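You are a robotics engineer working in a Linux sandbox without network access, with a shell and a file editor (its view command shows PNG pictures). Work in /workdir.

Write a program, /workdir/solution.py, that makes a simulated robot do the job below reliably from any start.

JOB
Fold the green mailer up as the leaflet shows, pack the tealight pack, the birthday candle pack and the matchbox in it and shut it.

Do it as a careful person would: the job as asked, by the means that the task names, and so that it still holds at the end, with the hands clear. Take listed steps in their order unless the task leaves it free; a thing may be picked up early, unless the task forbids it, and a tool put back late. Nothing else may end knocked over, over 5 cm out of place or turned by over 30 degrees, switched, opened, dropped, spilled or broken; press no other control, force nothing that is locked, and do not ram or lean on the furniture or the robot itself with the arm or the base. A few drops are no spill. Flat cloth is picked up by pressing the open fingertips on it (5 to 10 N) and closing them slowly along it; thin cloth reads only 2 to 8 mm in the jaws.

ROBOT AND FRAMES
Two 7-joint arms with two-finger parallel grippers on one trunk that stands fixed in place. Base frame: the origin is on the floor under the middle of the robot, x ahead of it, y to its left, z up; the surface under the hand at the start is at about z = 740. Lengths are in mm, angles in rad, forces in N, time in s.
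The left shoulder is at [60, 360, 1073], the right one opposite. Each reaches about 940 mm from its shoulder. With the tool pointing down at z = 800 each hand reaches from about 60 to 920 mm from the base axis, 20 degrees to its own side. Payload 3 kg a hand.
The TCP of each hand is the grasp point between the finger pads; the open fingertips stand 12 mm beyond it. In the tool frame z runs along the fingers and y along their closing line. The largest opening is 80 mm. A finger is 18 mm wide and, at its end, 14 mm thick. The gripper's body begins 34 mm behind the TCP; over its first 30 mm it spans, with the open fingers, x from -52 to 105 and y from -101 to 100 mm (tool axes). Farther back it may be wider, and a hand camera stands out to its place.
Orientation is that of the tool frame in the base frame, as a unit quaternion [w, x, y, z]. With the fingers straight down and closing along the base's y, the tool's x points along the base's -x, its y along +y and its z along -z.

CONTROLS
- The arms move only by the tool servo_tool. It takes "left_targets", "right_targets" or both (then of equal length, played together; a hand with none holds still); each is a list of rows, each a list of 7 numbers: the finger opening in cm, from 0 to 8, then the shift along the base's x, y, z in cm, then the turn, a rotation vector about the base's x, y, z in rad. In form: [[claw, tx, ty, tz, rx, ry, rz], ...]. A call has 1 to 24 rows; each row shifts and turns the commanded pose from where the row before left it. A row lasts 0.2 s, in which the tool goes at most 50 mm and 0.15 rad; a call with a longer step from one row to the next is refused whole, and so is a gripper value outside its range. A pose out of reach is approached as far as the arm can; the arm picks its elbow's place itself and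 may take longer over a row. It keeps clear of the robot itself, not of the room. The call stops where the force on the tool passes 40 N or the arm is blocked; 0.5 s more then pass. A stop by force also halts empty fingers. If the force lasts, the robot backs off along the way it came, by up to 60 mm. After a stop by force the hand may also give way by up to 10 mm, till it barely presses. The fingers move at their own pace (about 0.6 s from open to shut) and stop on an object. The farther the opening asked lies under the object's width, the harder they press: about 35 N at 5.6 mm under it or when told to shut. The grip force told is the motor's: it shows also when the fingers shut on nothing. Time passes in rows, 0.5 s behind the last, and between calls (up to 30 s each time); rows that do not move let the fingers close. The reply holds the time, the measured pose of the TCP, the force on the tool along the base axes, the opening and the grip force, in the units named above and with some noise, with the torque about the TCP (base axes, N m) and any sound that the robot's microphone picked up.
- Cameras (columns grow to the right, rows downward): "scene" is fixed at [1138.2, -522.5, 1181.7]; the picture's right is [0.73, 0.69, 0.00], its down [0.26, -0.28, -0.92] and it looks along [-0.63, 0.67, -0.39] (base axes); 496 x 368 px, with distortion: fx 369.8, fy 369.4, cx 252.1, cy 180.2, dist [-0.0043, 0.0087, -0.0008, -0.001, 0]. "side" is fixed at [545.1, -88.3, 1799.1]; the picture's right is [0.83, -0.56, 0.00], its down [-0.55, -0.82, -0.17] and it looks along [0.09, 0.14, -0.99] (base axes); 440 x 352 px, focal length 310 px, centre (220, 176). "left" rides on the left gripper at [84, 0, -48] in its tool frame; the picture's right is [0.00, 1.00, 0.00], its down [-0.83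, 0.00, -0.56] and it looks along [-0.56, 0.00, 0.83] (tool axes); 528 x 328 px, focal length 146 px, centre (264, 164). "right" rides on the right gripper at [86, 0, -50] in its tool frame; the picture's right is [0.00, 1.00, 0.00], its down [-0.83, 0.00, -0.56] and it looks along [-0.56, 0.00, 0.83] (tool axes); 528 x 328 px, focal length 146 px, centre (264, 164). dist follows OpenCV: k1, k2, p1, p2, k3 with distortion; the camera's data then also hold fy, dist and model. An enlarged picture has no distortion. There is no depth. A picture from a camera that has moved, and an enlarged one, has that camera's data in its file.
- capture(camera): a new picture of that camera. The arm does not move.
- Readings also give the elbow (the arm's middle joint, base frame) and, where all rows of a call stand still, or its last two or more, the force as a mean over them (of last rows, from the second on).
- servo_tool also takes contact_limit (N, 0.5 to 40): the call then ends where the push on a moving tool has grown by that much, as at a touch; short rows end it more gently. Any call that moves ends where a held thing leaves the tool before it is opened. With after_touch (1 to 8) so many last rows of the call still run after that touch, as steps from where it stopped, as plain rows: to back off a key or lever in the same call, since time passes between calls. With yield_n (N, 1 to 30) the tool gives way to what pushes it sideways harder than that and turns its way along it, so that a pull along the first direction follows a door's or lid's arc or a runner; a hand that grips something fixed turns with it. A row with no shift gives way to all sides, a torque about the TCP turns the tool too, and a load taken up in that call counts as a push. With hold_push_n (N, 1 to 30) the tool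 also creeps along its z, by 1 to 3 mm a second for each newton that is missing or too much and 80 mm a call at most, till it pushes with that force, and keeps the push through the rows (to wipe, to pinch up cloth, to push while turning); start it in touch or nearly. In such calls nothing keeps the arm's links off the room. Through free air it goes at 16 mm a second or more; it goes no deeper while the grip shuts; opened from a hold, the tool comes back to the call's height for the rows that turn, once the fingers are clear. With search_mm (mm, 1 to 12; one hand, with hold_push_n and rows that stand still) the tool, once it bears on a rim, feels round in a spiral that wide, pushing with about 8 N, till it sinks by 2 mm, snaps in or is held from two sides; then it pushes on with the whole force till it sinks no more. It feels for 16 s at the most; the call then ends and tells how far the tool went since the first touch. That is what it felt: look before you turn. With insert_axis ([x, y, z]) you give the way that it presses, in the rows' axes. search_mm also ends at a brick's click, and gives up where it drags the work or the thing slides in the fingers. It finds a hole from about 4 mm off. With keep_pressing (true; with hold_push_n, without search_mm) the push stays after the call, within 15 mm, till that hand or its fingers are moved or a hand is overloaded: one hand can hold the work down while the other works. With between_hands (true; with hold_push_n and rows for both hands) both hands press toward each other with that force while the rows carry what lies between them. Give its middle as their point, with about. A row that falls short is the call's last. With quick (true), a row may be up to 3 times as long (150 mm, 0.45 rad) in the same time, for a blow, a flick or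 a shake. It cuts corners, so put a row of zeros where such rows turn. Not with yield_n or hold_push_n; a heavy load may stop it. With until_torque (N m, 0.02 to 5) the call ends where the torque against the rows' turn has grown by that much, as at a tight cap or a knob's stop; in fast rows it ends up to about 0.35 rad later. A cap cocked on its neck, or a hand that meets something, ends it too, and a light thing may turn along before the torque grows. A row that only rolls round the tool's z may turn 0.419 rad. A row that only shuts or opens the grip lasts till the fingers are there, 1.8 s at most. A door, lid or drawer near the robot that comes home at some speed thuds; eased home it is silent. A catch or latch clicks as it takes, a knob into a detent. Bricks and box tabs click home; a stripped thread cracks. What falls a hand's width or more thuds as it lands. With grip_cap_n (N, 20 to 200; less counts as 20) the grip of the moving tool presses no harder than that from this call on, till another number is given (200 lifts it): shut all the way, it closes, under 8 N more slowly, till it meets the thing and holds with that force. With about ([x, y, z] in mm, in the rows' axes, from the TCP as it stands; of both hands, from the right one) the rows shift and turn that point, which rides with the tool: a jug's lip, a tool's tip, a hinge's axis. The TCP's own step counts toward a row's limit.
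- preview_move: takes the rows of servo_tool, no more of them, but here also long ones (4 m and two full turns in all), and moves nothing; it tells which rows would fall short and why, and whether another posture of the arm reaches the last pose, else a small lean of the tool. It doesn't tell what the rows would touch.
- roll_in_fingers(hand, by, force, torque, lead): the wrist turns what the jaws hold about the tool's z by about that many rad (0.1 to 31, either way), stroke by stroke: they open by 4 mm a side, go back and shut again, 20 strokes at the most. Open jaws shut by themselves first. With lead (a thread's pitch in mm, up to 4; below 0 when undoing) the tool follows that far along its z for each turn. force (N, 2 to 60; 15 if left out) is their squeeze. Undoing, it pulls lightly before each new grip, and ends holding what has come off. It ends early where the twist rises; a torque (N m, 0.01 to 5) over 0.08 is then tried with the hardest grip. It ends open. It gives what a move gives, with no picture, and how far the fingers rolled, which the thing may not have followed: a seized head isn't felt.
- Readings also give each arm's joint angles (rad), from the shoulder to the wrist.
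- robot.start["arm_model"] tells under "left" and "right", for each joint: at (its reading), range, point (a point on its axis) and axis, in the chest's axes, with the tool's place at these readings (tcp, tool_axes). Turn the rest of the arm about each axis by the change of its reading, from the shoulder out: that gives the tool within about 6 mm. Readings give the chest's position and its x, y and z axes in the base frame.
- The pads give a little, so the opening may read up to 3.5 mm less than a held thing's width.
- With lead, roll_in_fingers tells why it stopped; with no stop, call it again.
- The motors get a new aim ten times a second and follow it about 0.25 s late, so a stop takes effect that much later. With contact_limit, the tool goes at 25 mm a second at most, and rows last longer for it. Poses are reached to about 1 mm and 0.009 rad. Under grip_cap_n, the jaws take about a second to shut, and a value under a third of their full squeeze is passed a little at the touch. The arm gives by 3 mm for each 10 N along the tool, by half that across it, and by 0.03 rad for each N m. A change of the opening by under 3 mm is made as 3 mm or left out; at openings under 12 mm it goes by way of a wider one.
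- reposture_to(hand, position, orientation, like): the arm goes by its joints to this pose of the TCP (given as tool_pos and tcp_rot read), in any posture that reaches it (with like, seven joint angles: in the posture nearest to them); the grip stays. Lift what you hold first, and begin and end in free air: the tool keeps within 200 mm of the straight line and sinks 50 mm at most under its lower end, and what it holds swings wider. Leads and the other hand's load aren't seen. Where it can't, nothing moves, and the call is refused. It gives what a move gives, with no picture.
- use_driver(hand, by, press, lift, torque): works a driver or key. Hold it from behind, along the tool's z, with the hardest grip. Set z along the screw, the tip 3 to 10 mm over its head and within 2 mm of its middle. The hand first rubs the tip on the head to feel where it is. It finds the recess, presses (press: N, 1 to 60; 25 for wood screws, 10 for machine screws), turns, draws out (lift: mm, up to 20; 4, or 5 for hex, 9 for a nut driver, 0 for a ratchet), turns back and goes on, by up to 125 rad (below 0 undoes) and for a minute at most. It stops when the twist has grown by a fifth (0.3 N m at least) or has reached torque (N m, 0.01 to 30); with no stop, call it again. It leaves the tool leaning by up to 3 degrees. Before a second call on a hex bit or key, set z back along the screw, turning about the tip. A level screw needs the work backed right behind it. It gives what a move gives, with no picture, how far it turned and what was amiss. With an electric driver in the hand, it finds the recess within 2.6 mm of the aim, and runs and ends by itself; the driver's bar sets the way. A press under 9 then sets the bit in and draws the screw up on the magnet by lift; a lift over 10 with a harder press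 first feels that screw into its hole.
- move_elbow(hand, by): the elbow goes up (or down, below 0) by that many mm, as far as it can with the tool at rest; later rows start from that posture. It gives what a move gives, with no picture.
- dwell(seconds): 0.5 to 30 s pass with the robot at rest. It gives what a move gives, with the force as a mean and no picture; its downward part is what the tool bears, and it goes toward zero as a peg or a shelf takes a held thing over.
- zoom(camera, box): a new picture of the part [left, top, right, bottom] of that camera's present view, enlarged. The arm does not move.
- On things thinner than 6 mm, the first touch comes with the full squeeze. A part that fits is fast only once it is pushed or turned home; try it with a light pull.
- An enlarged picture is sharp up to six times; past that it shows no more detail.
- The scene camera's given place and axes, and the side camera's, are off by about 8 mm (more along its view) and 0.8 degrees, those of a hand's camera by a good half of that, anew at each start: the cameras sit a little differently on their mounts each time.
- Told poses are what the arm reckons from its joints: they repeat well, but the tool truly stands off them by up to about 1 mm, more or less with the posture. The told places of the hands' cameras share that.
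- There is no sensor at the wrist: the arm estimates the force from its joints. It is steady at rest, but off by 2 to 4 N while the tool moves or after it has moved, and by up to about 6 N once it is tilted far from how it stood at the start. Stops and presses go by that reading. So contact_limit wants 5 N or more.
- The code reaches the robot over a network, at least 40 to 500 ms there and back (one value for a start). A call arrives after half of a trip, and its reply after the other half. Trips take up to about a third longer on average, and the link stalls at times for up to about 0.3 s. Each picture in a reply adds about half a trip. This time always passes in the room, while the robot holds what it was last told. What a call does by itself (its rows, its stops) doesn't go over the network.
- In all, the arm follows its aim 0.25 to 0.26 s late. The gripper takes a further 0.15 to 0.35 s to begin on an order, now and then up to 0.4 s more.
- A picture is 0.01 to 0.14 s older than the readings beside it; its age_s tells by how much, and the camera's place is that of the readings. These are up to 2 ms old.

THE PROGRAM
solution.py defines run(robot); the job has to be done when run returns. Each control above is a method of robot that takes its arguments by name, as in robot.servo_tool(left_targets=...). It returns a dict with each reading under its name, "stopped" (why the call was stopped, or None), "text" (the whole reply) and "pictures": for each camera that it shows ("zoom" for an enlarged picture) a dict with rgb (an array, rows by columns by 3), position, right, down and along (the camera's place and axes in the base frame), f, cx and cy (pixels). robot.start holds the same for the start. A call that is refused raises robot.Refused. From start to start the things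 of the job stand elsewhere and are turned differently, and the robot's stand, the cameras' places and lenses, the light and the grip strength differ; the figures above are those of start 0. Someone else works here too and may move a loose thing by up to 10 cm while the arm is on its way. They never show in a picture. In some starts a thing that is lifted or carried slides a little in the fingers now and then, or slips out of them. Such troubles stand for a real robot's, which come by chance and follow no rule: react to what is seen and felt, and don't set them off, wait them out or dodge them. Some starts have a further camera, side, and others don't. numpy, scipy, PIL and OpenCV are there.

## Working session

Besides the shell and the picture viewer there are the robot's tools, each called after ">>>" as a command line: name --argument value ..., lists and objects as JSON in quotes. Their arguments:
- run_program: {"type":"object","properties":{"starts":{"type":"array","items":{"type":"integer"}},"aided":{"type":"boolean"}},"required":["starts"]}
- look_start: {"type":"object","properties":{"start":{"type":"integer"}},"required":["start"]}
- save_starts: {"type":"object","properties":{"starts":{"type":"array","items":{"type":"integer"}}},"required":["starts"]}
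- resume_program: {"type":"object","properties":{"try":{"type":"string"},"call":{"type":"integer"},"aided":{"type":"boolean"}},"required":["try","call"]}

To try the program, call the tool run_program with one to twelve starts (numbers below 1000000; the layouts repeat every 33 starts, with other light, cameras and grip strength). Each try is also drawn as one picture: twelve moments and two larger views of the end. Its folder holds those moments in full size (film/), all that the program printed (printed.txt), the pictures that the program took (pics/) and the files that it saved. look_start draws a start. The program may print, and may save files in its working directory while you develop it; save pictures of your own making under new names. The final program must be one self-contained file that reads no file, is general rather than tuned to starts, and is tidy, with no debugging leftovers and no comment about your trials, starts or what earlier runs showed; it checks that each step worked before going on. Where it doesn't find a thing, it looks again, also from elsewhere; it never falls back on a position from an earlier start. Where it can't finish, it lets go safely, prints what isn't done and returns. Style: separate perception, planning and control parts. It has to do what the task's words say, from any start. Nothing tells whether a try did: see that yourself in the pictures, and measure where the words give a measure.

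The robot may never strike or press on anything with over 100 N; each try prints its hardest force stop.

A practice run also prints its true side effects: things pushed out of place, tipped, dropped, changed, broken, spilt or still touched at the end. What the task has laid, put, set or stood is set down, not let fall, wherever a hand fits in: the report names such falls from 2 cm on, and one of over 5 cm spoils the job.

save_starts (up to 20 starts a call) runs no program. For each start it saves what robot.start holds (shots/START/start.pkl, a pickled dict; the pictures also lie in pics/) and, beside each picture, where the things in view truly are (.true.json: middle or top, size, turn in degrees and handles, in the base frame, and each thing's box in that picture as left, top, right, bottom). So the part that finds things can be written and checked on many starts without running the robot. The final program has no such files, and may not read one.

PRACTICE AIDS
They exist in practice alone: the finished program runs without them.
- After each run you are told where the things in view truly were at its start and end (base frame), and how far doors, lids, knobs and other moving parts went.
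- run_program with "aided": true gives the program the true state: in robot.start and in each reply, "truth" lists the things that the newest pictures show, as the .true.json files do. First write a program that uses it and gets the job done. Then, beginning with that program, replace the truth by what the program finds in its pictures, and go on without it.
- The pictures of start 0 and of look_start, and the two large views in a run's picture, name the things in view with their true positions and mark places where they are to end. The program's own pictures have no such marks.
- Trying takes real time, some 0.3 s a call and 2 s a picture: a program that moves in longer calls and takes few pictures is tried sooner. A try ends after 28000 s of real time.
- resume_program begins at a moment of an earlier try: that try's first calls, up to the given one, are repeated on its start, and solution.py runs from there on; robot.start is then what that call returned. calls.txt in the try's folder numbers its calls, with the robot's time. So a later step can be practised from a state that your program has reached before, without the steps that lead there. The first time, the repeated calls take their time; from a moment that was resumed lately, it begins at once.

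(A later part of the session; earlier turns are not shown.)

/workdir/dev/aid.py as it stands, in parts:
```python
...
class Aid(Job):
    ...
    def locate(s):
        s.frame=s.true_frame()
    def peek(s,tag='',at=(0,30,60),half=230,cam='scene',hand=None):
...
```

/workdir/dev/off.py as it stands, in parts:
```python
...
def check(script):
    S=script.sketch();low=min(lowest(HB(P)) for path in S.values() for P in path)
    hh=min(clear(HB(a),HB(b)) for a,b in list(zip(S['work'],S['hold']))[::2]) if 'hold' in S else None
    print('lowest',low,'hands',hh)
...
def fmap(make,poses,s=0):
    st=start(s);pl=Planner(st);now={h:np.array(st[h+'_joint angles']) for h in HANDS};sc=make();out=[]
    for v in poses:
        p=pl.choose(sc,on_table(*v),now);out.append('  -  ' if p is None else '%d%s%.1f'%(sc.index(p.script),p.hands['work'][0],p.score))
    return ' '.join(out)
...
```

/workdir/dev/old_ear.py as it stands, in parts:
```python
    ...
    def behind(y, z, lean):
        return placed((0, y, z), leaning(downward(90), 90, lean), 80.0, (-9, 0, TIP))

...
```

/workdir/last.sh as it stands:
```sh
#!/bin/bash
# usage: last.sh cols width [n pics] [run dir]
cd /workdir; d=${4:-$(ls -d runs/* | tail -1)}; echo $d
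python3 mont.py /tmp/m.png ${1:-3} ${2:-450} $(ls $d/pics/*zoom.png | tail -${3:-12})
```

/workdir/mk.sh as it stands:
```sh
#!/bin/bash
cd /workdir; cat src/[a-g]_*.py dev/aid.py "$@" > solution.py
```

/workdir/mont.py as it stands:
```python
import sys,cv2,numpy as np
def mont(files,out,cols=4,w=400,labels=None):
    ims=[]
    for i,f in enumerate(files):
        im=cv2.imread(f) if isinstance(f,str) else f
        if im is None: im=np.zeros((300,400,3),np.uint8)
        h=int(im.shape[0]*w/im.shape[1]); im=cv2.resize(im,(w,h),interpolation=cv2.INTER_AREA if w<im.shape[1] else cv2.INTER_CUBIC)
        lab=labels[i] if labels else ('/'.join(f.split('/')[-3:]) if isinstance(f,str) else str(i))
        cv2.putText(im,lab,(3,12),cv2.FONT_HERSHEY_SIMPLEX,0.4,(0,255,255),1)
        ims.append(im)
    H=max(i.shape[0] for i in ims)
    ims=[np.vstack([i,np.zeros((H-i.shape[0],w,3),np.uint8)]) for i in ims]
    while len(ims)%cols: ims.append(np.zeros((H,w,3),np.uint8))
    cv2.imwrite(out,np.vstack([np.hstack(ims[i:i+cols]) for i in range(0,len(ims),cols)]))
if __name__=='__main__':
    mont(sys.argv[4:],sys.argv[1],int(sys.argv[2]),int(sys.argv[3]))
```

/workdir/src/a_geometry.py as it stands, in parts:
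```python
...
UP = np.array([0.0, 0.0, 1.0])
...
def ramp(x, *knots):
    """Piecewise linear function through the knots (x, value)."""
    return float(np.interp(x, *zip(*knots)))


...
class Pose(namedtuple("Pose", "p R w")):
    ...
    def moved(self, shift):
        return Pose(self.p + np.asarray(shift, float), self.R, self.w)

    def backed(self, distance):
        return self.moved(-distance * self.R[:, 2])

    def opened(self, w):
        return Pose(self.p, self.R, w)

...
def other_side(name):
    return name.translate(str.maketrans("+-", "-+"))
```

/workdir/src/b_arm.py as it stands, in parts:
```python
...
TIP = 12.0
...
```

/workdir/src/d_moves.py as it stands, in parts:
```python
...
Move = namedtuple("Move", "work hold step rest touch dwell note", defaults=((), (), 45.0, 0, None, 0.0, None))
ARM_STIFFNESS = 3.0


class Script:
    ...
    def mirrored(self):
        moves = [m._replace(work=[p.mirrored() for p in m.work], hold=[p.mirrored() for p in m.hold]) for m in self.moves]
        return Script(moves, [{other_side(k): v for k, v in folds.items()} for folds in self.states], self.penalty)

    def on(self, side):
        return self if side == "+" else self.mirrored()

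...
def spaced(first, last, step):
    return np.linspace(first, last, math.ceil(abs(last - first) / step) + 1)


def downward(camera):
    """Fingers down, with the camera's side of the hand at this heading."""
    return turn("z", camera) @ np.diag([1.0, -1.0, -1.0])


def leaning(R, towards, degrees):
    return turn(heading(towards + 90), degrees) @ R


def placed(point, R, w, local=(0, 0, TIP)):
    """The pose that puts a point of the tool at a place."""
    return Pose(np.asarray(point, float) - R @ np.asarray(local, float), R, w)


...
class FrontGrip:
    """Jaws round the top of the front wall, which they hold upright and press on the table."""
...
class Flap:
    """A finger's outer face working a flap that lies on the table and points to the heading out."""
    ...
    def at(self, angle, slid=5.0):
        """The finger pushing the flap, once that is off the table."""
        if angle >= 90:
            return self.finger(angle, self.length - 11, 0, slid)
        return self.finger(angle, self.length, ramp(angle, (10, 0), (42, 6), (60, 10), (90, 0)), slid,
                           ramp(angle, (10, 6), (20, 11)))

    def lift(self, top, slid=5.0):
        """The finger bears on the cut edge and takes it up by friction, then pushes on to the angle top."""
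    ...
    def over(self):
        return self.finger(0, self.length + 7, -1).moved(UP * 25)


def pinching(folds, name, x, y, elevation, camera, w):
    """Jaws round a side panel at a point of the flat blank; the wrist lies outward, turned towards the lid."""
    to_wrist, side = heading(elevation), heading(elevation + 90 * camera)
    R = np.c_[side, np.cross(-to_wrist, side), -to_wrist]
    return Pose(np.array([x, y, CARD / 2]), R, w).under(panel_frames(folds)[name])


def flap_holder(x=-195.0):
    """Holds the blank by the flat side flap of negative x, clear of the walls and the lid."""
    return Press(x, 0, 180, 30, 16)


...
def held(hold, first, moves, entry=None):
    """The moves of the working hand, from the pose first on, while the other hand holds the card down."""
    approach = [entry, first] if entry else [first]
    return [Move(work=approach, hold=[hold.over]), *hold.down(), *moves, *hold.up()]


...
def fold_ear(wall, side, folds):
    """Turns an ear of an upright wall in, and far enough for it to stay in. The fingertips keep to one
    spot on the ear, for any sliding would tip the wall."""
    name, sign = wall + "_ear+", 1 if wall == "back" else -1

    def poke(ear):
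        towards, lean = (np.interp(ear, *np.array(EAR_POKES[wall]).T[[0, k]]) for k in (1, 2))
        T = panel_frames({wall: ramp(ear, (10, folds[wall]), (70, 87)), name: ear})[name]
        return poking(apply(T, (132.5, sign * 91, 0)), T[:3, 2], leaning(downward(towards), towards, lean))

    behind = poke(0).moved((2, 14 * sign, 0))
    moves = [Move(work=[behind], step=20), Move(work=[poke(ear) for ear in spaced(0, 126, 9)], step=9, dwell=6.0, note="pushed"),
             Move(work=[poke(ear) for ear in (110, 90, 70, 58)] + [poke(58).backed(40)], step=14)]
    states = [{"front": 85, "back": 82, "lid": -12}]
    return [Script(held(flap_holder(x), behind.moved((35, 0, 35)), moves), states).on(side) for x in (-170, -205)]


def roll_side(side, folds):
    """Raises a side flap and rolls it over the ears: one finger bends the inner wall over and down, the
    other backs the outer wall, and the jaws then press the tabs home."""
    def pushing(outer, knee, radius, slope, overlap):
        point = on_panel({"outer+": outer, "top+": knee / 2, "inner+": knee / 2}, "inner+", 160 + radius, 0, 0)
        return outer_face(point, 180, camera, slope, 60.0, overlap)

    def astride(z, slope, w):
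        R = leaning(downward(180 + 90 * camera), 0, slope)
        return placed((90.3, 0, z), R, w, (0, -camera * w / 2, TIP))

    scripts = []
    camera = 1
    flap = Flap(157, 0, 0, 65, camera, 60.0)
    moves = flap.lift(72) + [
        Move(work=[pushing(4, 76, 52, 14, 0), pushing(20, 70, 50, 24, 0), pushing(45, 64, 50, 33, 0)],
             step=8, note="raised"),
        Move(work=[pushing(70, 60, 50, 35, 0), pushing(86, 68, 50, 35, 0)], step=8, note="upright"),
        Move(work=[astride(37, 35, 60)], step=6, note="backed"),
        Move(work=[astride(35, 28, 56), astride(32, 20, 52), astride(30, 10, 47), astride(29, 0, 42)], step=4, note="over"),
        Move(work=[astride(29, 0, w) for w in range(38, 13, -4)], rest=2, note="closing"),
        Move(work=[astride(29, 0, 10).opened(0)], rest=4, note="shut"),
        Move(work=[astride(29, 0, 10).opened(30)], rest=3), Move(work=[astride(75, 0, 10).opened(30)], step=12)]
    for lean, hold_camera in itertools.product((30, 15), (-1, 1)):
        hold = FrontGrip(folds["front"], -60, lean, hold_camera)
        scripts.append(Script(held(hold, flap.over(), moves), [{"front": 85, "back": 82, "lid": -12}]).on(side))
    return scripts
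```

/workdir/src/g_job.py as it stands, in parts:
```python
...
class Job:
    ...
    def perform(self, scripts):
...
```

View /tmp/m.png

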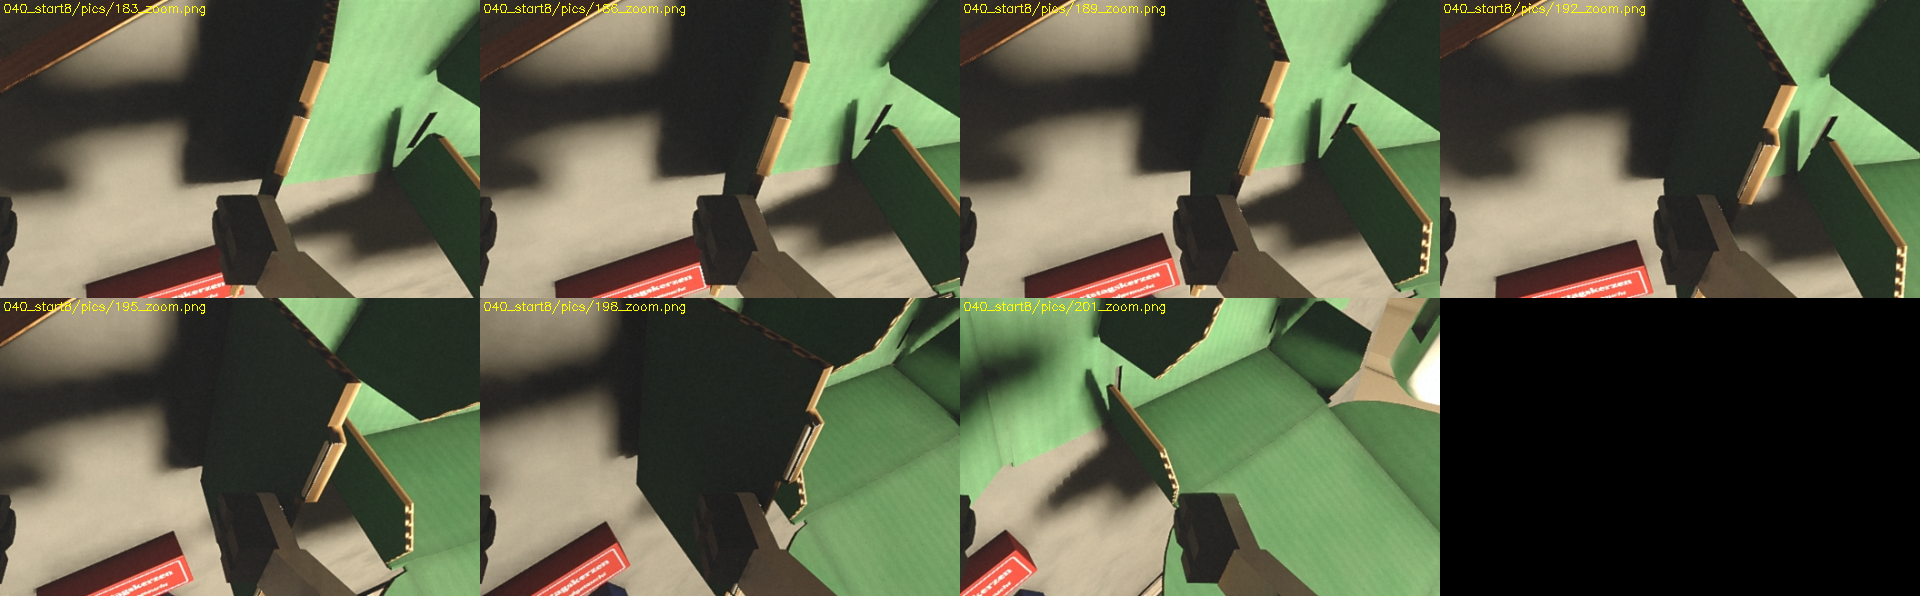

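```bash
cd /workdir && python3 - <<'E'
s=open('src/d_moves.py').read()
s=s[:s.index('def roll_side')]+'''def raise_side(side, folds):
    """Stands the tip of a side flap up as a handle, and carries the outer wall up by it."""
    def grip(outer, w=0.0):
        inner = ramp(outer, (0, 56), (20, 46), (88, 15))
        return pinching({"outer+": outer, "top+": 8, "inner+": inner}, "inner+", 211, 0, 0, -1, w)

    flap = Flap(160, 0, 0, 62, 1)
    moves = flap.lift(95) + [
        Move(work=[flap.at(70), flap.at(40).moved((10, 0, 0)), flap.at(40).moved((10, 0, 35))], step=12, note="stood"),
        Move(work=[grip(0, 70).backed(45)]), Move(work=[grip(0, 70)], step=12), Move(work=[grip(0)], rest=4, note="gripped"),
        Move(work=[grip(outer) for outer in spaced(0, 88, 8)], step=10, dwell=4.0, note="carried"),
        Move(work=[grip(outer) for outer in (75, 65, 55)], step=12), Move(work=[grip(55, 50)], rest=3),
        Move(work=[grip(55, 50).backed(45)], step=15, note="let go")]
    return flap.over(), moves


def roll_side(side, folds):
    """Rolls a raised side flap over the ears: one finger bends the inner wall over and down, the
    other backs the outer wall, and the jaws then press the tabs home."""
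    def astride(z, slope, w, x=90.3):
        return placed((x, 0, z), leaning(downward(270), 0, slope), w, (0, -w / 2, TIP))

    scripts = []
    first, moves = raise_side(side, folds)
    moves += [
        Move(work=[astride(110, 35, 60, 260), astride(38, 35, 60, 260)], step=25),
        Move(work=[astride(38, 35, 60, 150)], step=10, note="pushing"),
        Move(work=[astride(38, 35, 60, 120)], step=8, note="pushing"),
        Move(work=[astride(37, 35, 60)], step=6, note="backed"),
        Move(work=[astride(35, 28, 56), astride(32, 20, 52), astride(30, 10, 47), astride(29, 0, 42)], step=4, note="over"),
        Move(work=[astride(29, 0, w) for w in range(38, 13, -4)], rest=2, note="closing"),
        Move(work=[astride(29, 0, 10).opened(0)], rest=4, note="shut"),
        Move(work=[astride(29, 0, 10).opened(30)], rest=3), Move(work=[astride(75, 0, 10).opened(30)], step=12)]
    for lean, hold_camera in itertools.product((30, 40), (-1, 1)):
        hold = FrontGrip(folds["front"], -60, lean, hold_camera)
        scripts.append(Script(held(hold, first, moves), [{"front": 85, "back": 82, "lid": -12}]).on(side))
    return scripts
'''
open('src/d_moves.py','w').write(s)
E
cat > /tmp/t.py <<'E'
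exec(open('/workdir/dev/off.py').read())
f={'front':81,'back':73}
for s in roll_side('+',f): check(s)
print(fmap(lambda:roll_side('+',f),[(541,136,-73),(600,100,-75),(520,0,-90)]))
print(fmap(lambda:roll_side('-',f),[(541,136,-73),(600,100,-75),(520,0,-90)]))
E
python3 /tmp/t.py
cat > dev/x4.py <<'E'
def main(j):
    j.handview=True
    j.locate();j.tfolds.setdefault('front',81);j.perform(roll_side('+',j.tfolds));j.peek('done')
E
./mk.sh dev/x4.py
```

```text
lowest (17.9, 'fin+') hands (-0.3, 'palm3', 'nose2')
lowest (17.9, 'fin+') hands (12.0, 'palm3', 'cam')
lowest (17.9, 'fin+') hands (15.9, 'palm3', 'blk')
lowest (17.9, 'fin+') hands (12.0, 'palm3', 'cam')
0r0.6 0r1.0 0r1.0
0l0.8 0l1.0 0l1.0
```

```bash
cd /workdir && sed -i 's/itertools.product((30, 40), (-1, 1))/itertools.product((40,), (-1, 1))/' src/d_moves.py && ./mk.sh dev/x4.py
```

```text
(no output)
```

>>> resume_program --try "036_start8" --call 135 --aided true

```text
start 8: the program ran to its end; ended at 355 s after 49 calls; force stops 0; side effects: parcel front is still touched; parcel right side is still touched; parcel right inner is still touched; picture: runs/041_start8/film.png
truly, at the start (base frame, mm): green mailer middle [536.0, 137.0, 741.0], turned -71.0 degrees; tealight pack middle [744.0, -168.0, 749.0], turned 167.0 degrees; green mailer inside top [540.0, 139.0, 743.0], turned -71.0 degrees; birthday candle pack middle [743.0, -15.0, 748.0], turned 124.0 degrees; matchbox middle [812.0, 34.0, 748.0], turned 137.0 degrees; green mailer left back ear middle [586.0, 272.0, 741.0], turned to 0.0 degrees (shut 90.0, open 0.0); green mailer left wall top middle [486.0, 286.0, 741.0], turned to 0.0 degrees (shut 90.0, open 0.0); green mailer left outer wall middle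 [498.0, 252.0, 741.0], turned to -0.0 degrees (shut 90.0, open 0.0); green mailer left inner wall middle [475.0, 319.0, 741.0], turned to 0.0 degrees (shut 90.0, open 0.0); green mailer left lid wing middle [676.0, 292.0, 741.0], turned to 0.0 degrees (shut 90.0, open 0.0); green mailer back wall middle [623.0, 167.0, 741.0], turned to -0.0 degrees (shut 90.0, open 0.0); green mailer right inner wall middle [598.0, -45.0, 741.0], turned to 0.0 degrees (shut 90.0, open 0.0); green mailer left front ear middle [415.0, 214.0, 741.0], turned to -0.0 degrees (shut 90.0, open 0.0); green mailer right wall top middle [587.0, -11.0, 741.0], turned to 0.0 degrees (shut 90.0, open 0.0); green mailer lid middle [708.0, 196.0, 741.0], turned to -0.0 degrees (shut 90.0, open 0.0); green mailer right outer wall middle [575.0, 23.0, 741.0], turned to -0.0 degrees (shut 90.0, open 0.0)
truly, at the end (base frame, mm): green mailer middle [541.0, 134.0, 741.0], turned -73.0 degrees; tealight pack middle [744.0, -168.0, 749.0], turned 167.0 degrees; green mailer inside top [545.0, 135.0, 743.0], turned -73.0 degrees; birthday candle pack middle [743.0, -15.0, 748.0], turned 124.0 degrees; matchbox middle [812.0, 34.0, 748.0], turned 137.0 degrees; green mailer right inner wall middle [559.0, 75.0, 793.0], turned to 112.1 degrees (shut 90.0, open 0.0); green mailer right wall top middle [567.0, 50.0, 810.0], turned to 17.9 degrees (shut 90.0, open 0.0); green mailer right outer wall middle [567.0, 49.0, 774.0], turned to 89.7 degrees (shut 90.0, open 0.0); green mailer right front ear middle [535.0, 43.0, 773.0], turned to 89.5 degrees (shut 90.0, open 0.0); green mailer right back ear middle [610.0, 66.0, 780.0], turned to 89.4 degrees (shut 90.0, open 0.0); green mailer left front ear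 middle [452.0, 223.0, 773.0], turned to -0.8 degrees (shut 90.0, open 0.0); green mailer front wall middle [485.0, 117.0, 774.0], turned to 89.7 degrees (shut 90.0, open 0.0); green mailer back wall middle [609.0, 155.0, 772.0], turned to 68.6 degrees (shut 90.0, open 0.0); green mailer left outer wall middle [506.0, 250.0, 742.0], turned to 0.5 degrees (shut 90.0, open 0.0); green mailer left back ear middle [559.0, 239.0, 779.0], turned to 67.9 degrees (shut 90.0, open 0.0); green mailer left wall top middle [496.0, 284.0, 742.0], turned to -0.2 degrees (shut 90.0, open 0.0)
truly, parts that move: green mailer left back ear turns from 90 (shut) to 0 (open) degrees: 0 at the start, 0 to 68 on the way, 67.9 at the end; green mailer left wall top turns from 90 (shut) to 0 (open) degrees: 0 at the start, -0.2 to 0 on the way, -0.2 at the end; green mailer left outer wall turns from 90 (shut) to 0 (open) degrees: -0 at the start, -0 to 0.8 on the way, 0.5 at the end; green mailer left inner wall turns from 90 (shut) to 0 (open) degrees: 0 at the start, 0 to 0.2 on the way, 0.2 at the end; green mailer left lid wing turns from 90 (shut) to 0 (open) degrees: 0 at the start, 0 to 62.6 on the way, 62.6 at the end; green mailer back wall turns from 90 (shut) to 0 (open) degrees: -0 at the start, -0 to 73 on the way, 68.6 at the end; green mailer right inner wall turns from 90 (shut) to 0 (open) degrees: 0 at the start, 0 to 112.3 on the way, 112.1 at the end; green mailer left front ear turns from 90 (shut) to 0 (open) degrees: -0 at the start, -0.8 to -0 on the way, -0.8 at the end
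plan (0, {'work': 'right', 'hold': 'left'}, 0.53) 0.9s
#15 caught | wing-=63? tuck=-4? wing+=1? lid=-10? be-=68 be+=70? fe+=75 fe-=-1 top+=13 inner+=29 front=90 back=73 | box [-3.5 -1.   1. ] 0 0 | l[-7.7  0.1 13.6] r[9.6 0.3 7.3] w 2.9 78.5
#19 stood | wing-=63 tuck=-4? wing+=1? lid=-10? be-=68 be+=70? fe+=75 fe-=-1 top+=1 inner+=42 front=90 outer+=1? back=73 | box [-3.5 -1.   2. ] 0 0 | l[-5.1 -0.  13.1] r[-2.6 -0.2 -0.3] w 2.9 79.9
#24 gripped | wing-=63? tuck=-4? wing+=1? lid=-10? be-=68 be+=70 fe+=75 fe-=-1 top+=4 inner+=57 front=90 outer+=2 back=73 | box [-1.2 -0.7  2. ] 0 0 | l[-1.5  0.6 14.1] r[-1.9 -1.1  1.4] w 2.9 2.8
#28 carried | wing-=63? tuck=-4? wing+=1 lid=-10? be-=68 be+=89 fe+=89 fe-=-1 top+=-1 inner+=24 front=90 outer+=88 outer-=1 back=73? | box [-1.   0.3  2. ] 0 0 | l[ 0.2  1.3 13.3] r[ 1.9 -2.8 -0.4] w 2.9 2.8
#33 let go | wing-=63? tuck=-4? wing+=1 lid=-10? be-=68 be+=70 fe+=86 fe-=-1 inner+=38 front=90 outer+=47 outer-=1 back=73? | box [-1.   0.3  1. ] 0 0 | l[ 1.4  0.8 11.6] r[ 0.6 -0.2 -0.8] w 2.9 50.3
#37 pushing | wing-=63? tuck=-4? wing+=1 lid=-10? be-=68 be+=82 fe+=88 fe-=-1 top+=8 inner+=73 front=90 outer+=73 outer-=1 back=68? | box [-1.   0.3  1. ] 0 0 | l[ 2.7  1.  11. ] r[ 1.5 -5.7  6.8] w 2.9 60.5
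#40 pushing | wing-=63? tuck=-4? wing+=1 lid=-10? be-=68 be+=91 fe+=90 fe-=-1 top+=12 inner+=79 front=90 outer+=90 outer-=1 back=68? | box [-1.   0.3  1. ] 0 0 | l[ 2.5  1.  11.4] r[ 1.9 -2.5  4. ] w 2.9 60.3
#43 backed | wing-=63? tuck=-4? wing+=1 lid=-10? be-=68 be+=90 fe+=90 fe-=-1 top+=10 inner+=84 front=90 outer+=90 outer-=1 back=68 | box [-1.   0.3  1. ] 0 0 | l[ 2.5  0.9 11.8] r[ 1.1 -1.4  2.7] w 2.9 60.2
#46 over | wing-=63? tuck=-4? wing+=1? lid=-10? be-=68 be+=89 fe+=90 fe-=-1 top+=16 inner+=112 front=90 outer+=90 outer-=1 back=68 | box [-1.   0.3  1. ] 0 0 | l[ 2.5  1.4 10.3] r[-1.7 -5.3 19.1] w 2.9 45.9
FAILURE the right hand fell short of its aim
#49 failed | wing-=63? tuck=-4? wing+=1? lid=-10? be-=68 be+=89 fe+=90 fe-=-1 top+=18 inner+=112 front=90 outer+=90 back=68 | box [ 1.9 -0.6  1. ] 0 0 | l[ 7.4  1.7 10.8] r[-17.8  -4.9  18.4] w 2.9 42.8
```

```bash
cd /workdir && ./last.sh 4 480 12
```

```text
runs/041_start8
```

View /tmp/m.png

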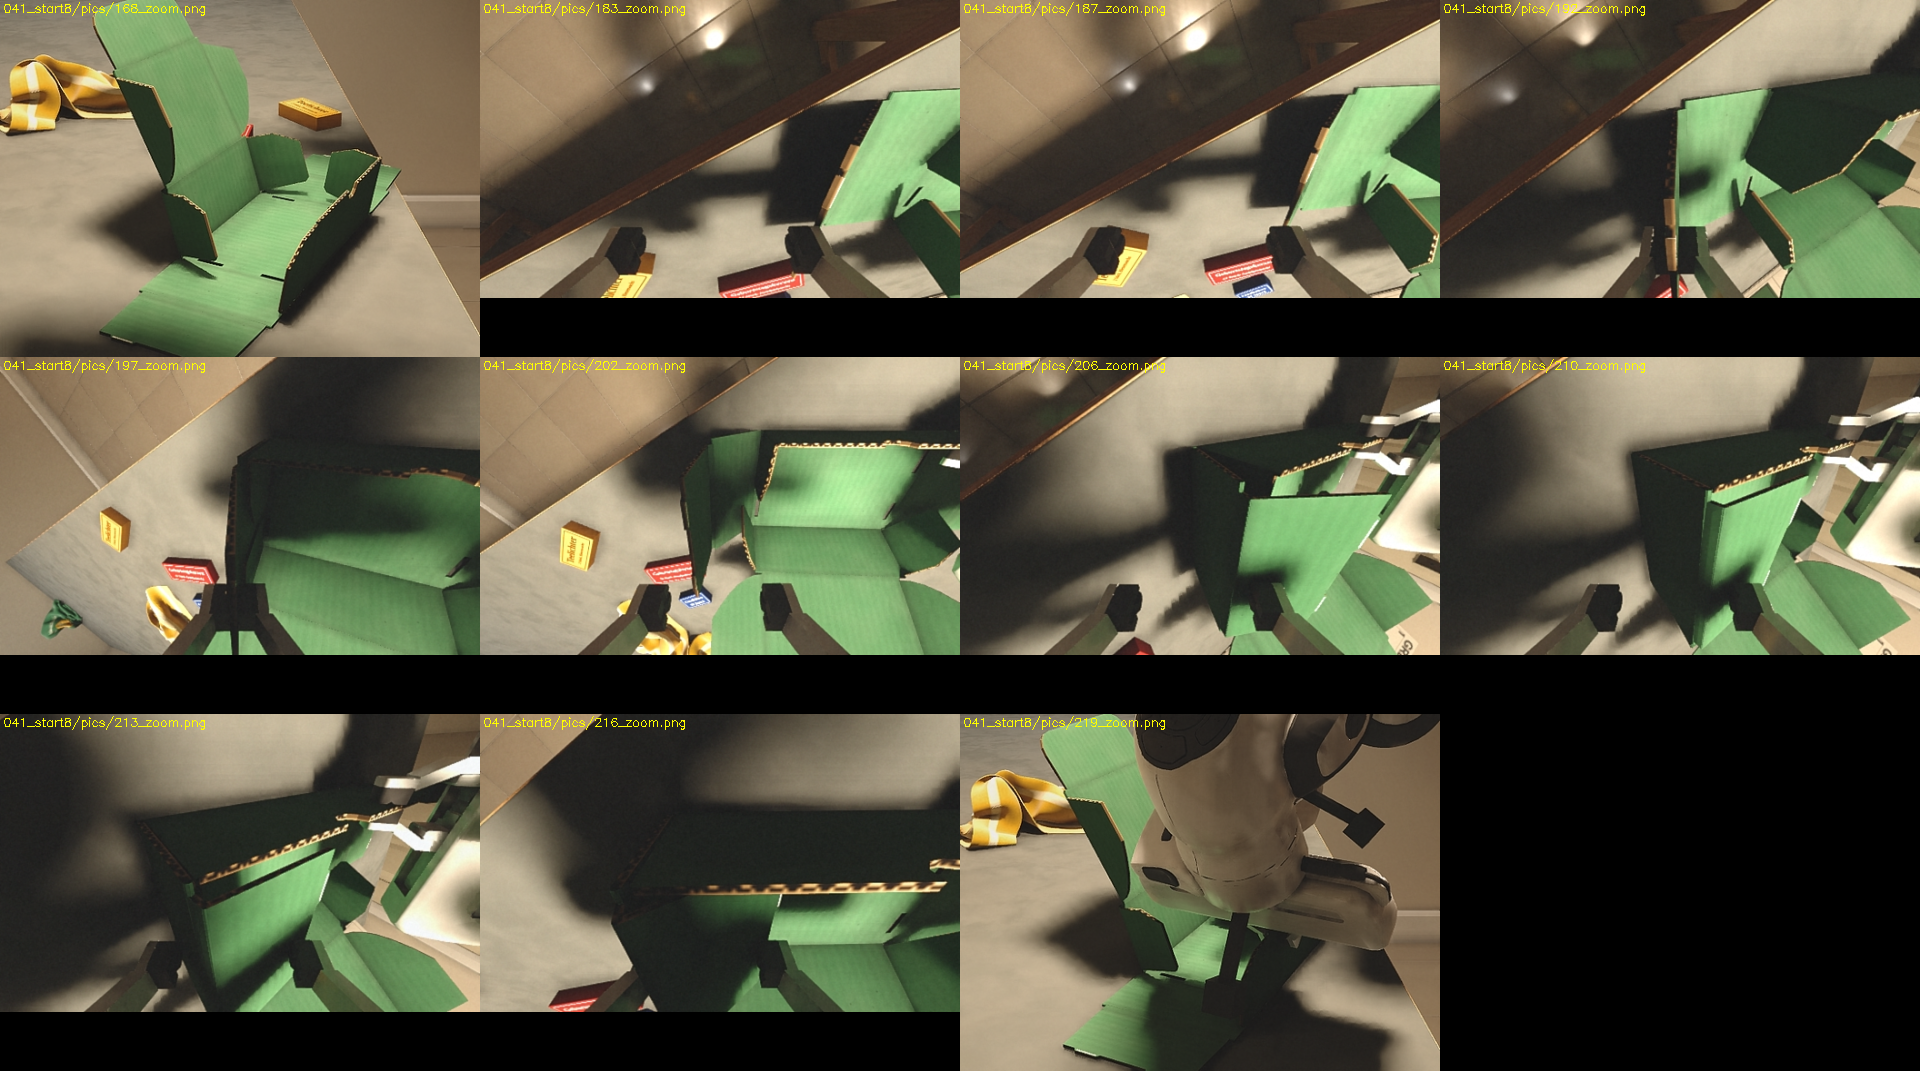

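```bash
cd /workdir && python3 - <<'E'
s=open('src/d_moves.py').read()
s=s[:s.index('def raise_side')]+'''def raise_side(side, folds):
    """Stands the tip of a side flap up as a handle, and carries the outer wall up by it."""
    def grip(outer, w=0.0):
        inner = ramp(outer, (0, 56), (20, 46), (88, 15))
        return pinching({"outer+": outer, "top+": 8, "inner+": inner}, "inner+", 211, 0, 0, -1, w)

    flap = Flap(160, 0, 0, 62, 1)
    moves = flap.lift(95) + [
        Move(work=[flap.at(70), flap.at(40).moved((10, 0, 0)), flap.at(40).moved((10, 0, 35))], step=12),
        Move(work=[grip(0, 70).backed(45)]), Move(work=[grip(0, 70)], step=12), Move(work=[grip(0)], rest=4),
        Move(work=[grip(outer) for outer in spaced(0, 88, 8)], step=10, dwell=4.0, note="carried"),
        Move(work=[grip(outer) for outer in (75, 65, 55)], step=12), Move(work=[grip(55, 50)], rest=3),
        Move(work=[grip(55, 50).backed(45)], step=15)]
    return [Script(held(FrontGrip(folds["front"], -60, 40, camera), flap.over(), moves), WALLS_UP).on(side)
            for camera in (-1, 1)]


def roll_side(side, folds, by_wing):
    """Rolls a raised side flap over the ears: one finger bends the inner wall over and down, the
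    other backs the outer wall, and the jaws then press the tabs home."""
    def astride(z, slope, w, x=90.3):
        return placed((x, 0, z), leaning(downward(270), 0, slope), w, (0, -w / 2, TIP))

    moves = [
        Move(work=[astride(38, 35, 60, 120)], step=10, note="pushing"),
        Move(work=[astride(37, 35, 60)], step=6, note="backed"),
        Move(work=[astride(35, 28, 56), astride(32, 20, 52), astride(30, 10, 47), astride(29, 0, 42)], step=4, note="over"),
        Move(work=[astride(29, 0, w) for w in range(38, 13, -4)], rest=2, note="closing"),
        Move(work=[astride(29, 0, 10).opened(0)], rest=4, note="shut"),
        Move(work=[astride(24, 0, 10).opened(0)], step=1.5, rest=2, note="pressed"),
        Move(work=[astride(29, 0, 10).opened(30)], rest=3), Move(work=[astride(75, 0, 10).opened(30)], step=12)]
    if by_wing:
        holds = [WingGrip(folds, other_side(side), elevation, camera) for elevation, camera in ((30, -1), (15, -1), (15, 1))]
    else:
        holds = [FrontGrip(folds["front"], -60, 40, camera) for camera in (-1, 1)]
    return [Script(held(hold, astride(38, 35, 60, 250), moves), WALLS_UP).on(side) for hold in holds]
'''
s=s.replace('''def flap_holder(''','''class WingGrip:
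    """Jaws round the lid's wing of negative x, by which they hold the back wall upright."""

    def __init__(self, folds, wing, elevation, camera):
        def grip(back, lid, w, sink=0.0):
            angles = {"back": back, "lid": lid, "wing+": folds["wing" + wing]}
            return pinching(angles, "wing+", 115, 200, elevation, camera, w).mirrored().moved(-UP * sink)

        self.grip, self.back, self.lid = grip, folds["back"], folds["lid"]
        self.over = grip(self.back, self.lid, 50).backed(45)

    def down(self):
        back, lid = self.back, self.lid
        return [Move(hold=[self.grip(back, lid, 50)], step=12), Move(hold=[self.grip(back, lid, 0)], rest=4),
                Move(hold=[self.grip(back, lid, 0, 2), self.grip(92, -18, 0, 2)], step=5, note="held")]

    def up(self):
        return [Move(hold=[self.grip(87, self.lid, 0)], step=8), Move(hold=[self.grip(87, self.lid, 50)], rest=3),
                Move(hold=[self.grip(87, self.lid, 50).backed(45)], step=15)]


def flap_holder(''')
s=s.replace('''    states = [{"front": 85, "back": 82, "lid": -12}]
    return [Script(held(flap_holder(x), behind.moved((35, 0, 35)), moves), states)''','''    return [Script(held(flap_holder(x), behind.moved((35, 0, 35)), moves), WALLS_UP)''')
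s=s.replace('ARM_STIFFNESS = 3.0\n','ARM_STIFFNESS = 3.0\nWALLS_UP = [{"front": 85, "back": 82, "lid": -12}]\n')
open('src/d_moves.py','w').write(s)
E
cat > /tmp/t.py <<'E'
exec(open('/workdir/dev/off.py').read())
f={'front':81,'back':73,'lid':-10,'wing-':63,'wing+':63}
for s in roll_side('+',f,True): check(s)
print(fmap(lambda:roll_side('+',f,True),[(541,136,-73),(600,100,-75),(520,0,-90)]))
print(fmap(lambda:roll_side('-',f,True),[(541,136,-73),(600,100,-75),(520,0,-90)]))
f['wing-']=40
print(fmap(lambda:roll_side('+',f,True),[(541,136,-73),(600,100,-75),(520,0,-90)]))
E
python3 /tmp/t.py
cat > dev/x4.py <<'E'
def main(j):
    j.handview=True
    j.locate();j.tfolds.setdefault('front',81);j.perform(raise_side('+',j.tfolds));j.peek('raised')
    j.locate();j.perform(roll_side('+',j.tfolds,True));j.peek('done')
E
./mk.sh dev/x4.py
```

```text
lowest (34.5, 'palm') hands (-5.2, 'plug', 'palm')
lowest (34.5, 'palm') hands (0.6, 'palm3', 'palm')
lowest (34.5, 'palm') hands (0.6, 'palm3', 'palm')
0r0.9 0r0.3 0r0.5
0l0.8 0l0.9 0l0.5
0r1.0 0r1.0 0r1.0
```

```bash
cd /workdir && python3 - <<'E'
s=open('src/d_moves.py').read()
a=s.index('class WingGrip');b=s.index('def flap_holder(')
s=s[:a]+'''class WingGrip:
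    """Jaws round the lid's wing of negative x, by which they hold the back wall upright."""

    def __init__(self, folds, wing, elevation, camera):
        def grip(back, lid, angle, w, sink=0.0):
            angles = {"back": back, "lid": lid, "wing+": angle}
            return pinching(angles, "wing+", 115, 200, elevation, camera, w).mirrored().moved(-UP * sink)

        self.grip, self.found = grip, (folds["back"], folds["lid"], folds["wing" + wing])
        self.over = grip(*self.found, 50).backed(45)

    def down(self):
        return [Move(hold=[self.grip(*self.found, 50)], step=12), Move(hold=[self.grip(*self.found, 0)], rest=4),
                Move(hold=[self.grip(*self.found, 0, 2), self.grip(92, -18, 25, 0, 2)], step=5, note="held")]

    def up(self):
        return [Move(hold=[self.grip(87, -12, 30, 0)], step=8), Move(hold=[self.grip(87, -12, 30, 50)], rest=3),
                Move(hold=[self.grip(87, -12, 30, 50).backed(45)], step=15)]


'''+s[b:]
open('src/d_moves.py','w').write(s)
E
python3 /tmp/t.py; ./mk.sh dev/x4.py
```

```text
lowest (34.5, 'palm') hands (57.7, 'plug', 'palm')
lowest (34.5, 'palm') hands (61.6, 'palm3', 'tip-')
lowest (34.5, 'palm') hands (61.6, 'palm3', 'tip+')
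0r1.0 0r1.0 0r1.0
0l1.0 0l1.0 0l1.0
0r1.0 0r1.0 0r1.0
```

>>> resume_program --try "036_start8" --call 135 --aided true

```text
start 8: the program ran to its end; ended at 389 s after 70 calls; force stops 0; side effects: none; picture: runs/042_start8/film.png
truly, at the start (base frame, mm): green mailer middle [536.0, 137.0, 741.0], turned -71.0 degrees; tealight pack middle [744.0, -168.0, 749.0], turned 167.0 degrees; green mailer inside top [540.0, 139.0, 743.0], turned -71.0 degrees; birthday candle pack middle [743.0, -15.0, 748.0], turned 124.0 degrees; matchbox middle [812.0, 34.0, 748.0], turned 137.0 degrees; green mailer left back ear middle [586.0, 272.0, 741.0], turned to 0.0 degrees (shut 90.0, open 0.0); green mailer left wall top middle [486.0, 286.0, 741.0], turned to 0.0 degrees (shut 90.0, open 0.0); green mailer left outer wall middle [498.0, 252.0, 741.0], turned to -0.0 degrees (shut 90.0, open 0.0); green mailer left inner wall middle [475.0, 319.0, 741.0], turned to 0.0 degrees (shut 90.0, open 0.0); green mailer left lid wing middle [676.0, 292.0, 741.0], turned to 0.0 degrees (shut 90.0, open 0.0); green mailer back wall middle [623.0, 167.0, 741.0], turned to -0.0 degrees (shut 90.0, open 0.0); green mailer right inner wall middle [598.0, -45.0, 741.0], turned to 0.0 degrees (shut 90.0, open 0.0); green mailer left front ear middle [415.0, 214.0, 741.0], turned to -0.0 degrees (shut 90.0, open 0.0); green mailer right wall top middle [587.0, -11.0, 741.0], turned to 0.0 degrees (shut 90.0, open 0.0); green mailer lid middle [708.0, 196.0, 741.0], turned to -0.0 degrees (shut 90.0, open 0.0); green mailer right outer wall middle [575.0, 23.0, 741.0], turned to -0.0 degrees (shut 90.0, open 0.0)
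truly, at the end (base frame, mm): green mailer middle [530.0, 135.0, 741.0], turned -74.0 degrees; tealight pack middle [744.0, -168.0, 749.0], turned 167.0 degrees; green mailer inside top [534.0, 136.0, 743.0], turned -74.0 degrees; birthday candle pack middle [743.0, -15.0, 748.0], turned 124.0 degrees; matchbox middle [812.0, 34.0, 748.0], turned 137.0 degrees; green mailer tuck flap middle [651.0, 169.0, 938.0], turned to -4.3 degrees (shut 90.0, open 0.0); green mailer right lid wing middle [648.0, 63.0, 859.0], turned to -1.5 degrees (shut 90.0, open 0.0); green mailer lid middle [620.0, 160.0, 859.0], turned to -9.1 degrees (shut 90.0, open 0.0); green mailer right inner wall middle [558.0, 37.0, 812.0], turned to 73.0 degrees (shut 90.0, open 0.0); green mailer left lid wing middle [580.0, 247.0, 865.0], turned to 43.8 degrees (shut 90.0, open 0.0); green mailer right wall top middle [565.0, 10.0, 795.0], turned to 30.9 degrees (shut 90.0, open 0.0); green mailer right back ear middle [594.0, 59.0, 777.0], turned to 77.4 degrees (shut 90.0, open 0.0); green mailer right front ear middle [518.0, 39.0, 776.0], turned to 79.9 degrees (shut 90.0, open 0.0); green mailer right outer wall middle [560.0, 30.0, 767.0], turned to 50.6 degrees (shut 90.0, open 0.0); green mailer back wall middle [594.0, 153.0, 773.0], turned to 78.2 degrees (shut 90.0, open 0.0); green mailer front wall middle [469.0, 118.0, 773.0], turned to 81.5 degrees (shut 90.0, open 0.0)
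truly, parts that move: green mailer left back ear turns from 90 (shut) to 0 (open) degrees: 0 at the start, 0 to 68 on the way, 67.9 at the end; green mailer left wall top turns from 90 (shut) to 0 (open) degrees: 0 at the start, -0.2 to 0 on the way, -0.2 at the end; green mailer left outer wall turns from 90 (shut) to 0 (open) degrees: -0 at the start, -0 to 1.2 on the way, 1.1 at the end; green mailer left inner wall turns from 90 (shut) to 0 (open) degrees: 0 at the start, 0 to 0.2 on the way, 0.2 at the end; green mailer left lid wing turns from 90 (shut) to 0 (open) degrees: 0 at the start, 0 to 62.6 on the way, 43.8 at the end; green mailer back wall turns from 90 (shut) to 0 (open) degrees: -0 at the start, -0 to 82.7 on the way, 78.2 at the end; green mailer right inner wall turns from 90 (shut) to 0 (open) degrees: 0 at the start, 0 to 130.4 on the way, 73 at the end; green mailer left front ear turns from 90 (shut) to 0 (open) degrees: -0 at the start, -0.8 to -0 on the way, -0.8 at the end
plan (0, {'work': 'right', 'hold': 'left'}, 0.52) 1.0s
#15 caught | wing-=63? tuck=-4? wing+=1? lid=-10? be-=68 be+=70? fe+=75 fe-=-1 top+=12 inner+=30 front=90 back=73 | box [-3.5 -1.   2. ] 0 0 | l[-6.4 -0.8 12.1] r[11.8  0.5  7.4] w 2.9 78.4
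#24 carried | wing-=63? tuck=-4? wing+=1 lid=-10? be-=68 be+=89 fe+=89 fe-=-1 top+=-1 inner+=23 front=90 outer+=88 outer-=1 back=73? | box [-1.   0.3  3. ] 0 1 | l[-1.5  3.2 12.8] r[ 0.5 -0.9 -0.7] w 2.9 2.8
#33 raised | wing-=62 tuck=-4 wing+=1 lid=-10 be-=68? be+=70 fe+=81 fe-=-1 inner+=37 front=84 outer+=47 outer-=1? back=69 | box [-0.3 -1.   1. ] 0 0 | l[ 0.2  1.4 -2.3] r[-0.8 -1.5  1.1] w 39.9 50.3
plan (0, {'work': 'right', 'hold': 'left'}, 1.02) 0.2s
#44 held | wing-=29 tuck=-4 wing+=1 lid=-8 be-=68 be+=78 fe+=81? fe-=-1? inner+=37 front=84? outer+=41 outer-=1 back=83 | box [ -1.7 -13.3   3. ] -3 1 | l[-0.3  3.3  5.6] r[-0.8 -0.1  0.6] w 2.8 60.2
#47 pushing | wing-=28 tuck=-4 wing+=-1 lid=-8 be-=68 be+=90 fe+=90 fe-=-1? top+=12 inner+=76 front=84? outer+=90 outer-=1? back=83 | box [ -4.5 -15.5   2. ] -3 0 | l[0.  2.5 4.5] r[ 2.5 -1.7  4.2] w 2.8 60.2
#50 backed | wing-=28 tuck=-4? wing+=-2 lid=-8 be-=68 be+=90 fe+=90 fe-=-1? top+=10 inner+=84 front=80 outer+=90 outer-=1? back=82 | box [ -4.2 -14.6   2. ] -3 0 | l[-0.7  3.2  5.4] r[1.6 0.5 1.2] w 2.8 60.3
#53 over | wing-=27 tuck=-4? wing+=-2 lid=-8 be-=68 be+=90 fe+=90 fe-=-1? top+=10 inner+=130 front=80 outer+=90 outer-=1? back=82 | box [ -1.7 -13.3   2. ] -2 0 | l[-0.2  2.6  4.1] r[ 0.1 -0.4  2. ] w 2.8 41.9
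#56 closing | wing-=25 tuck=-4? wing+=-2 lid=-8 be-=68 be+=90 fe+=90 fe-=-1? top+=47 inner+=123 front=80 outer+=90 outer-=1? back=82 | box [  0.2 -13.8   2. ] -1 0 | l[-0.9  1.7  5. ] r[-2.8 -1.   2.8] w 2.8 15.5
#59 shut | wing-=25 tuck=-4? wing+=-2 lid=-8 be-=68 be+=90 fe+=90 fe-=-1? top+=57 inner+=122 front=81 outer+=90 outer-=1? back=82 | box [ -0.1 -14.8   2. ] -1 1 | l[-1.2  1.9  4.3] r[ 0.  -0.3  1.7] w 2.8 8.8
#62 pressed | wing-=25 tuck=-4? wing+=-2 lid=-8 be-=68 be+=90 fe+=90 fe-=-1? top+=58 inner+=122 front=82 outer+=90 outer-=1? back=82 | box [ -0.8 -13.6   2. ] -1 0 | l[-2.4  1.3  4.1] r[ 2.7 -4.8 11. ] w 2.8 8.8
#70 done | wing-=44 tuck=-4 wing+=-2 lid=-9 be-=68? be+=77 fe+=80 fe-=-1? top+=31 inner+=73 front=82 outer+=51 outer-=1? back=78 | box [ -1.8 -10.1   1. ] -1 0 | l[0.4 1.8 1.3] r[-1.  -0.3 -1.3] w 50.3 29.8
```

```bash
cd /workdir && ./last.sh 4 480 12
```

```text
runs/042_start8
```

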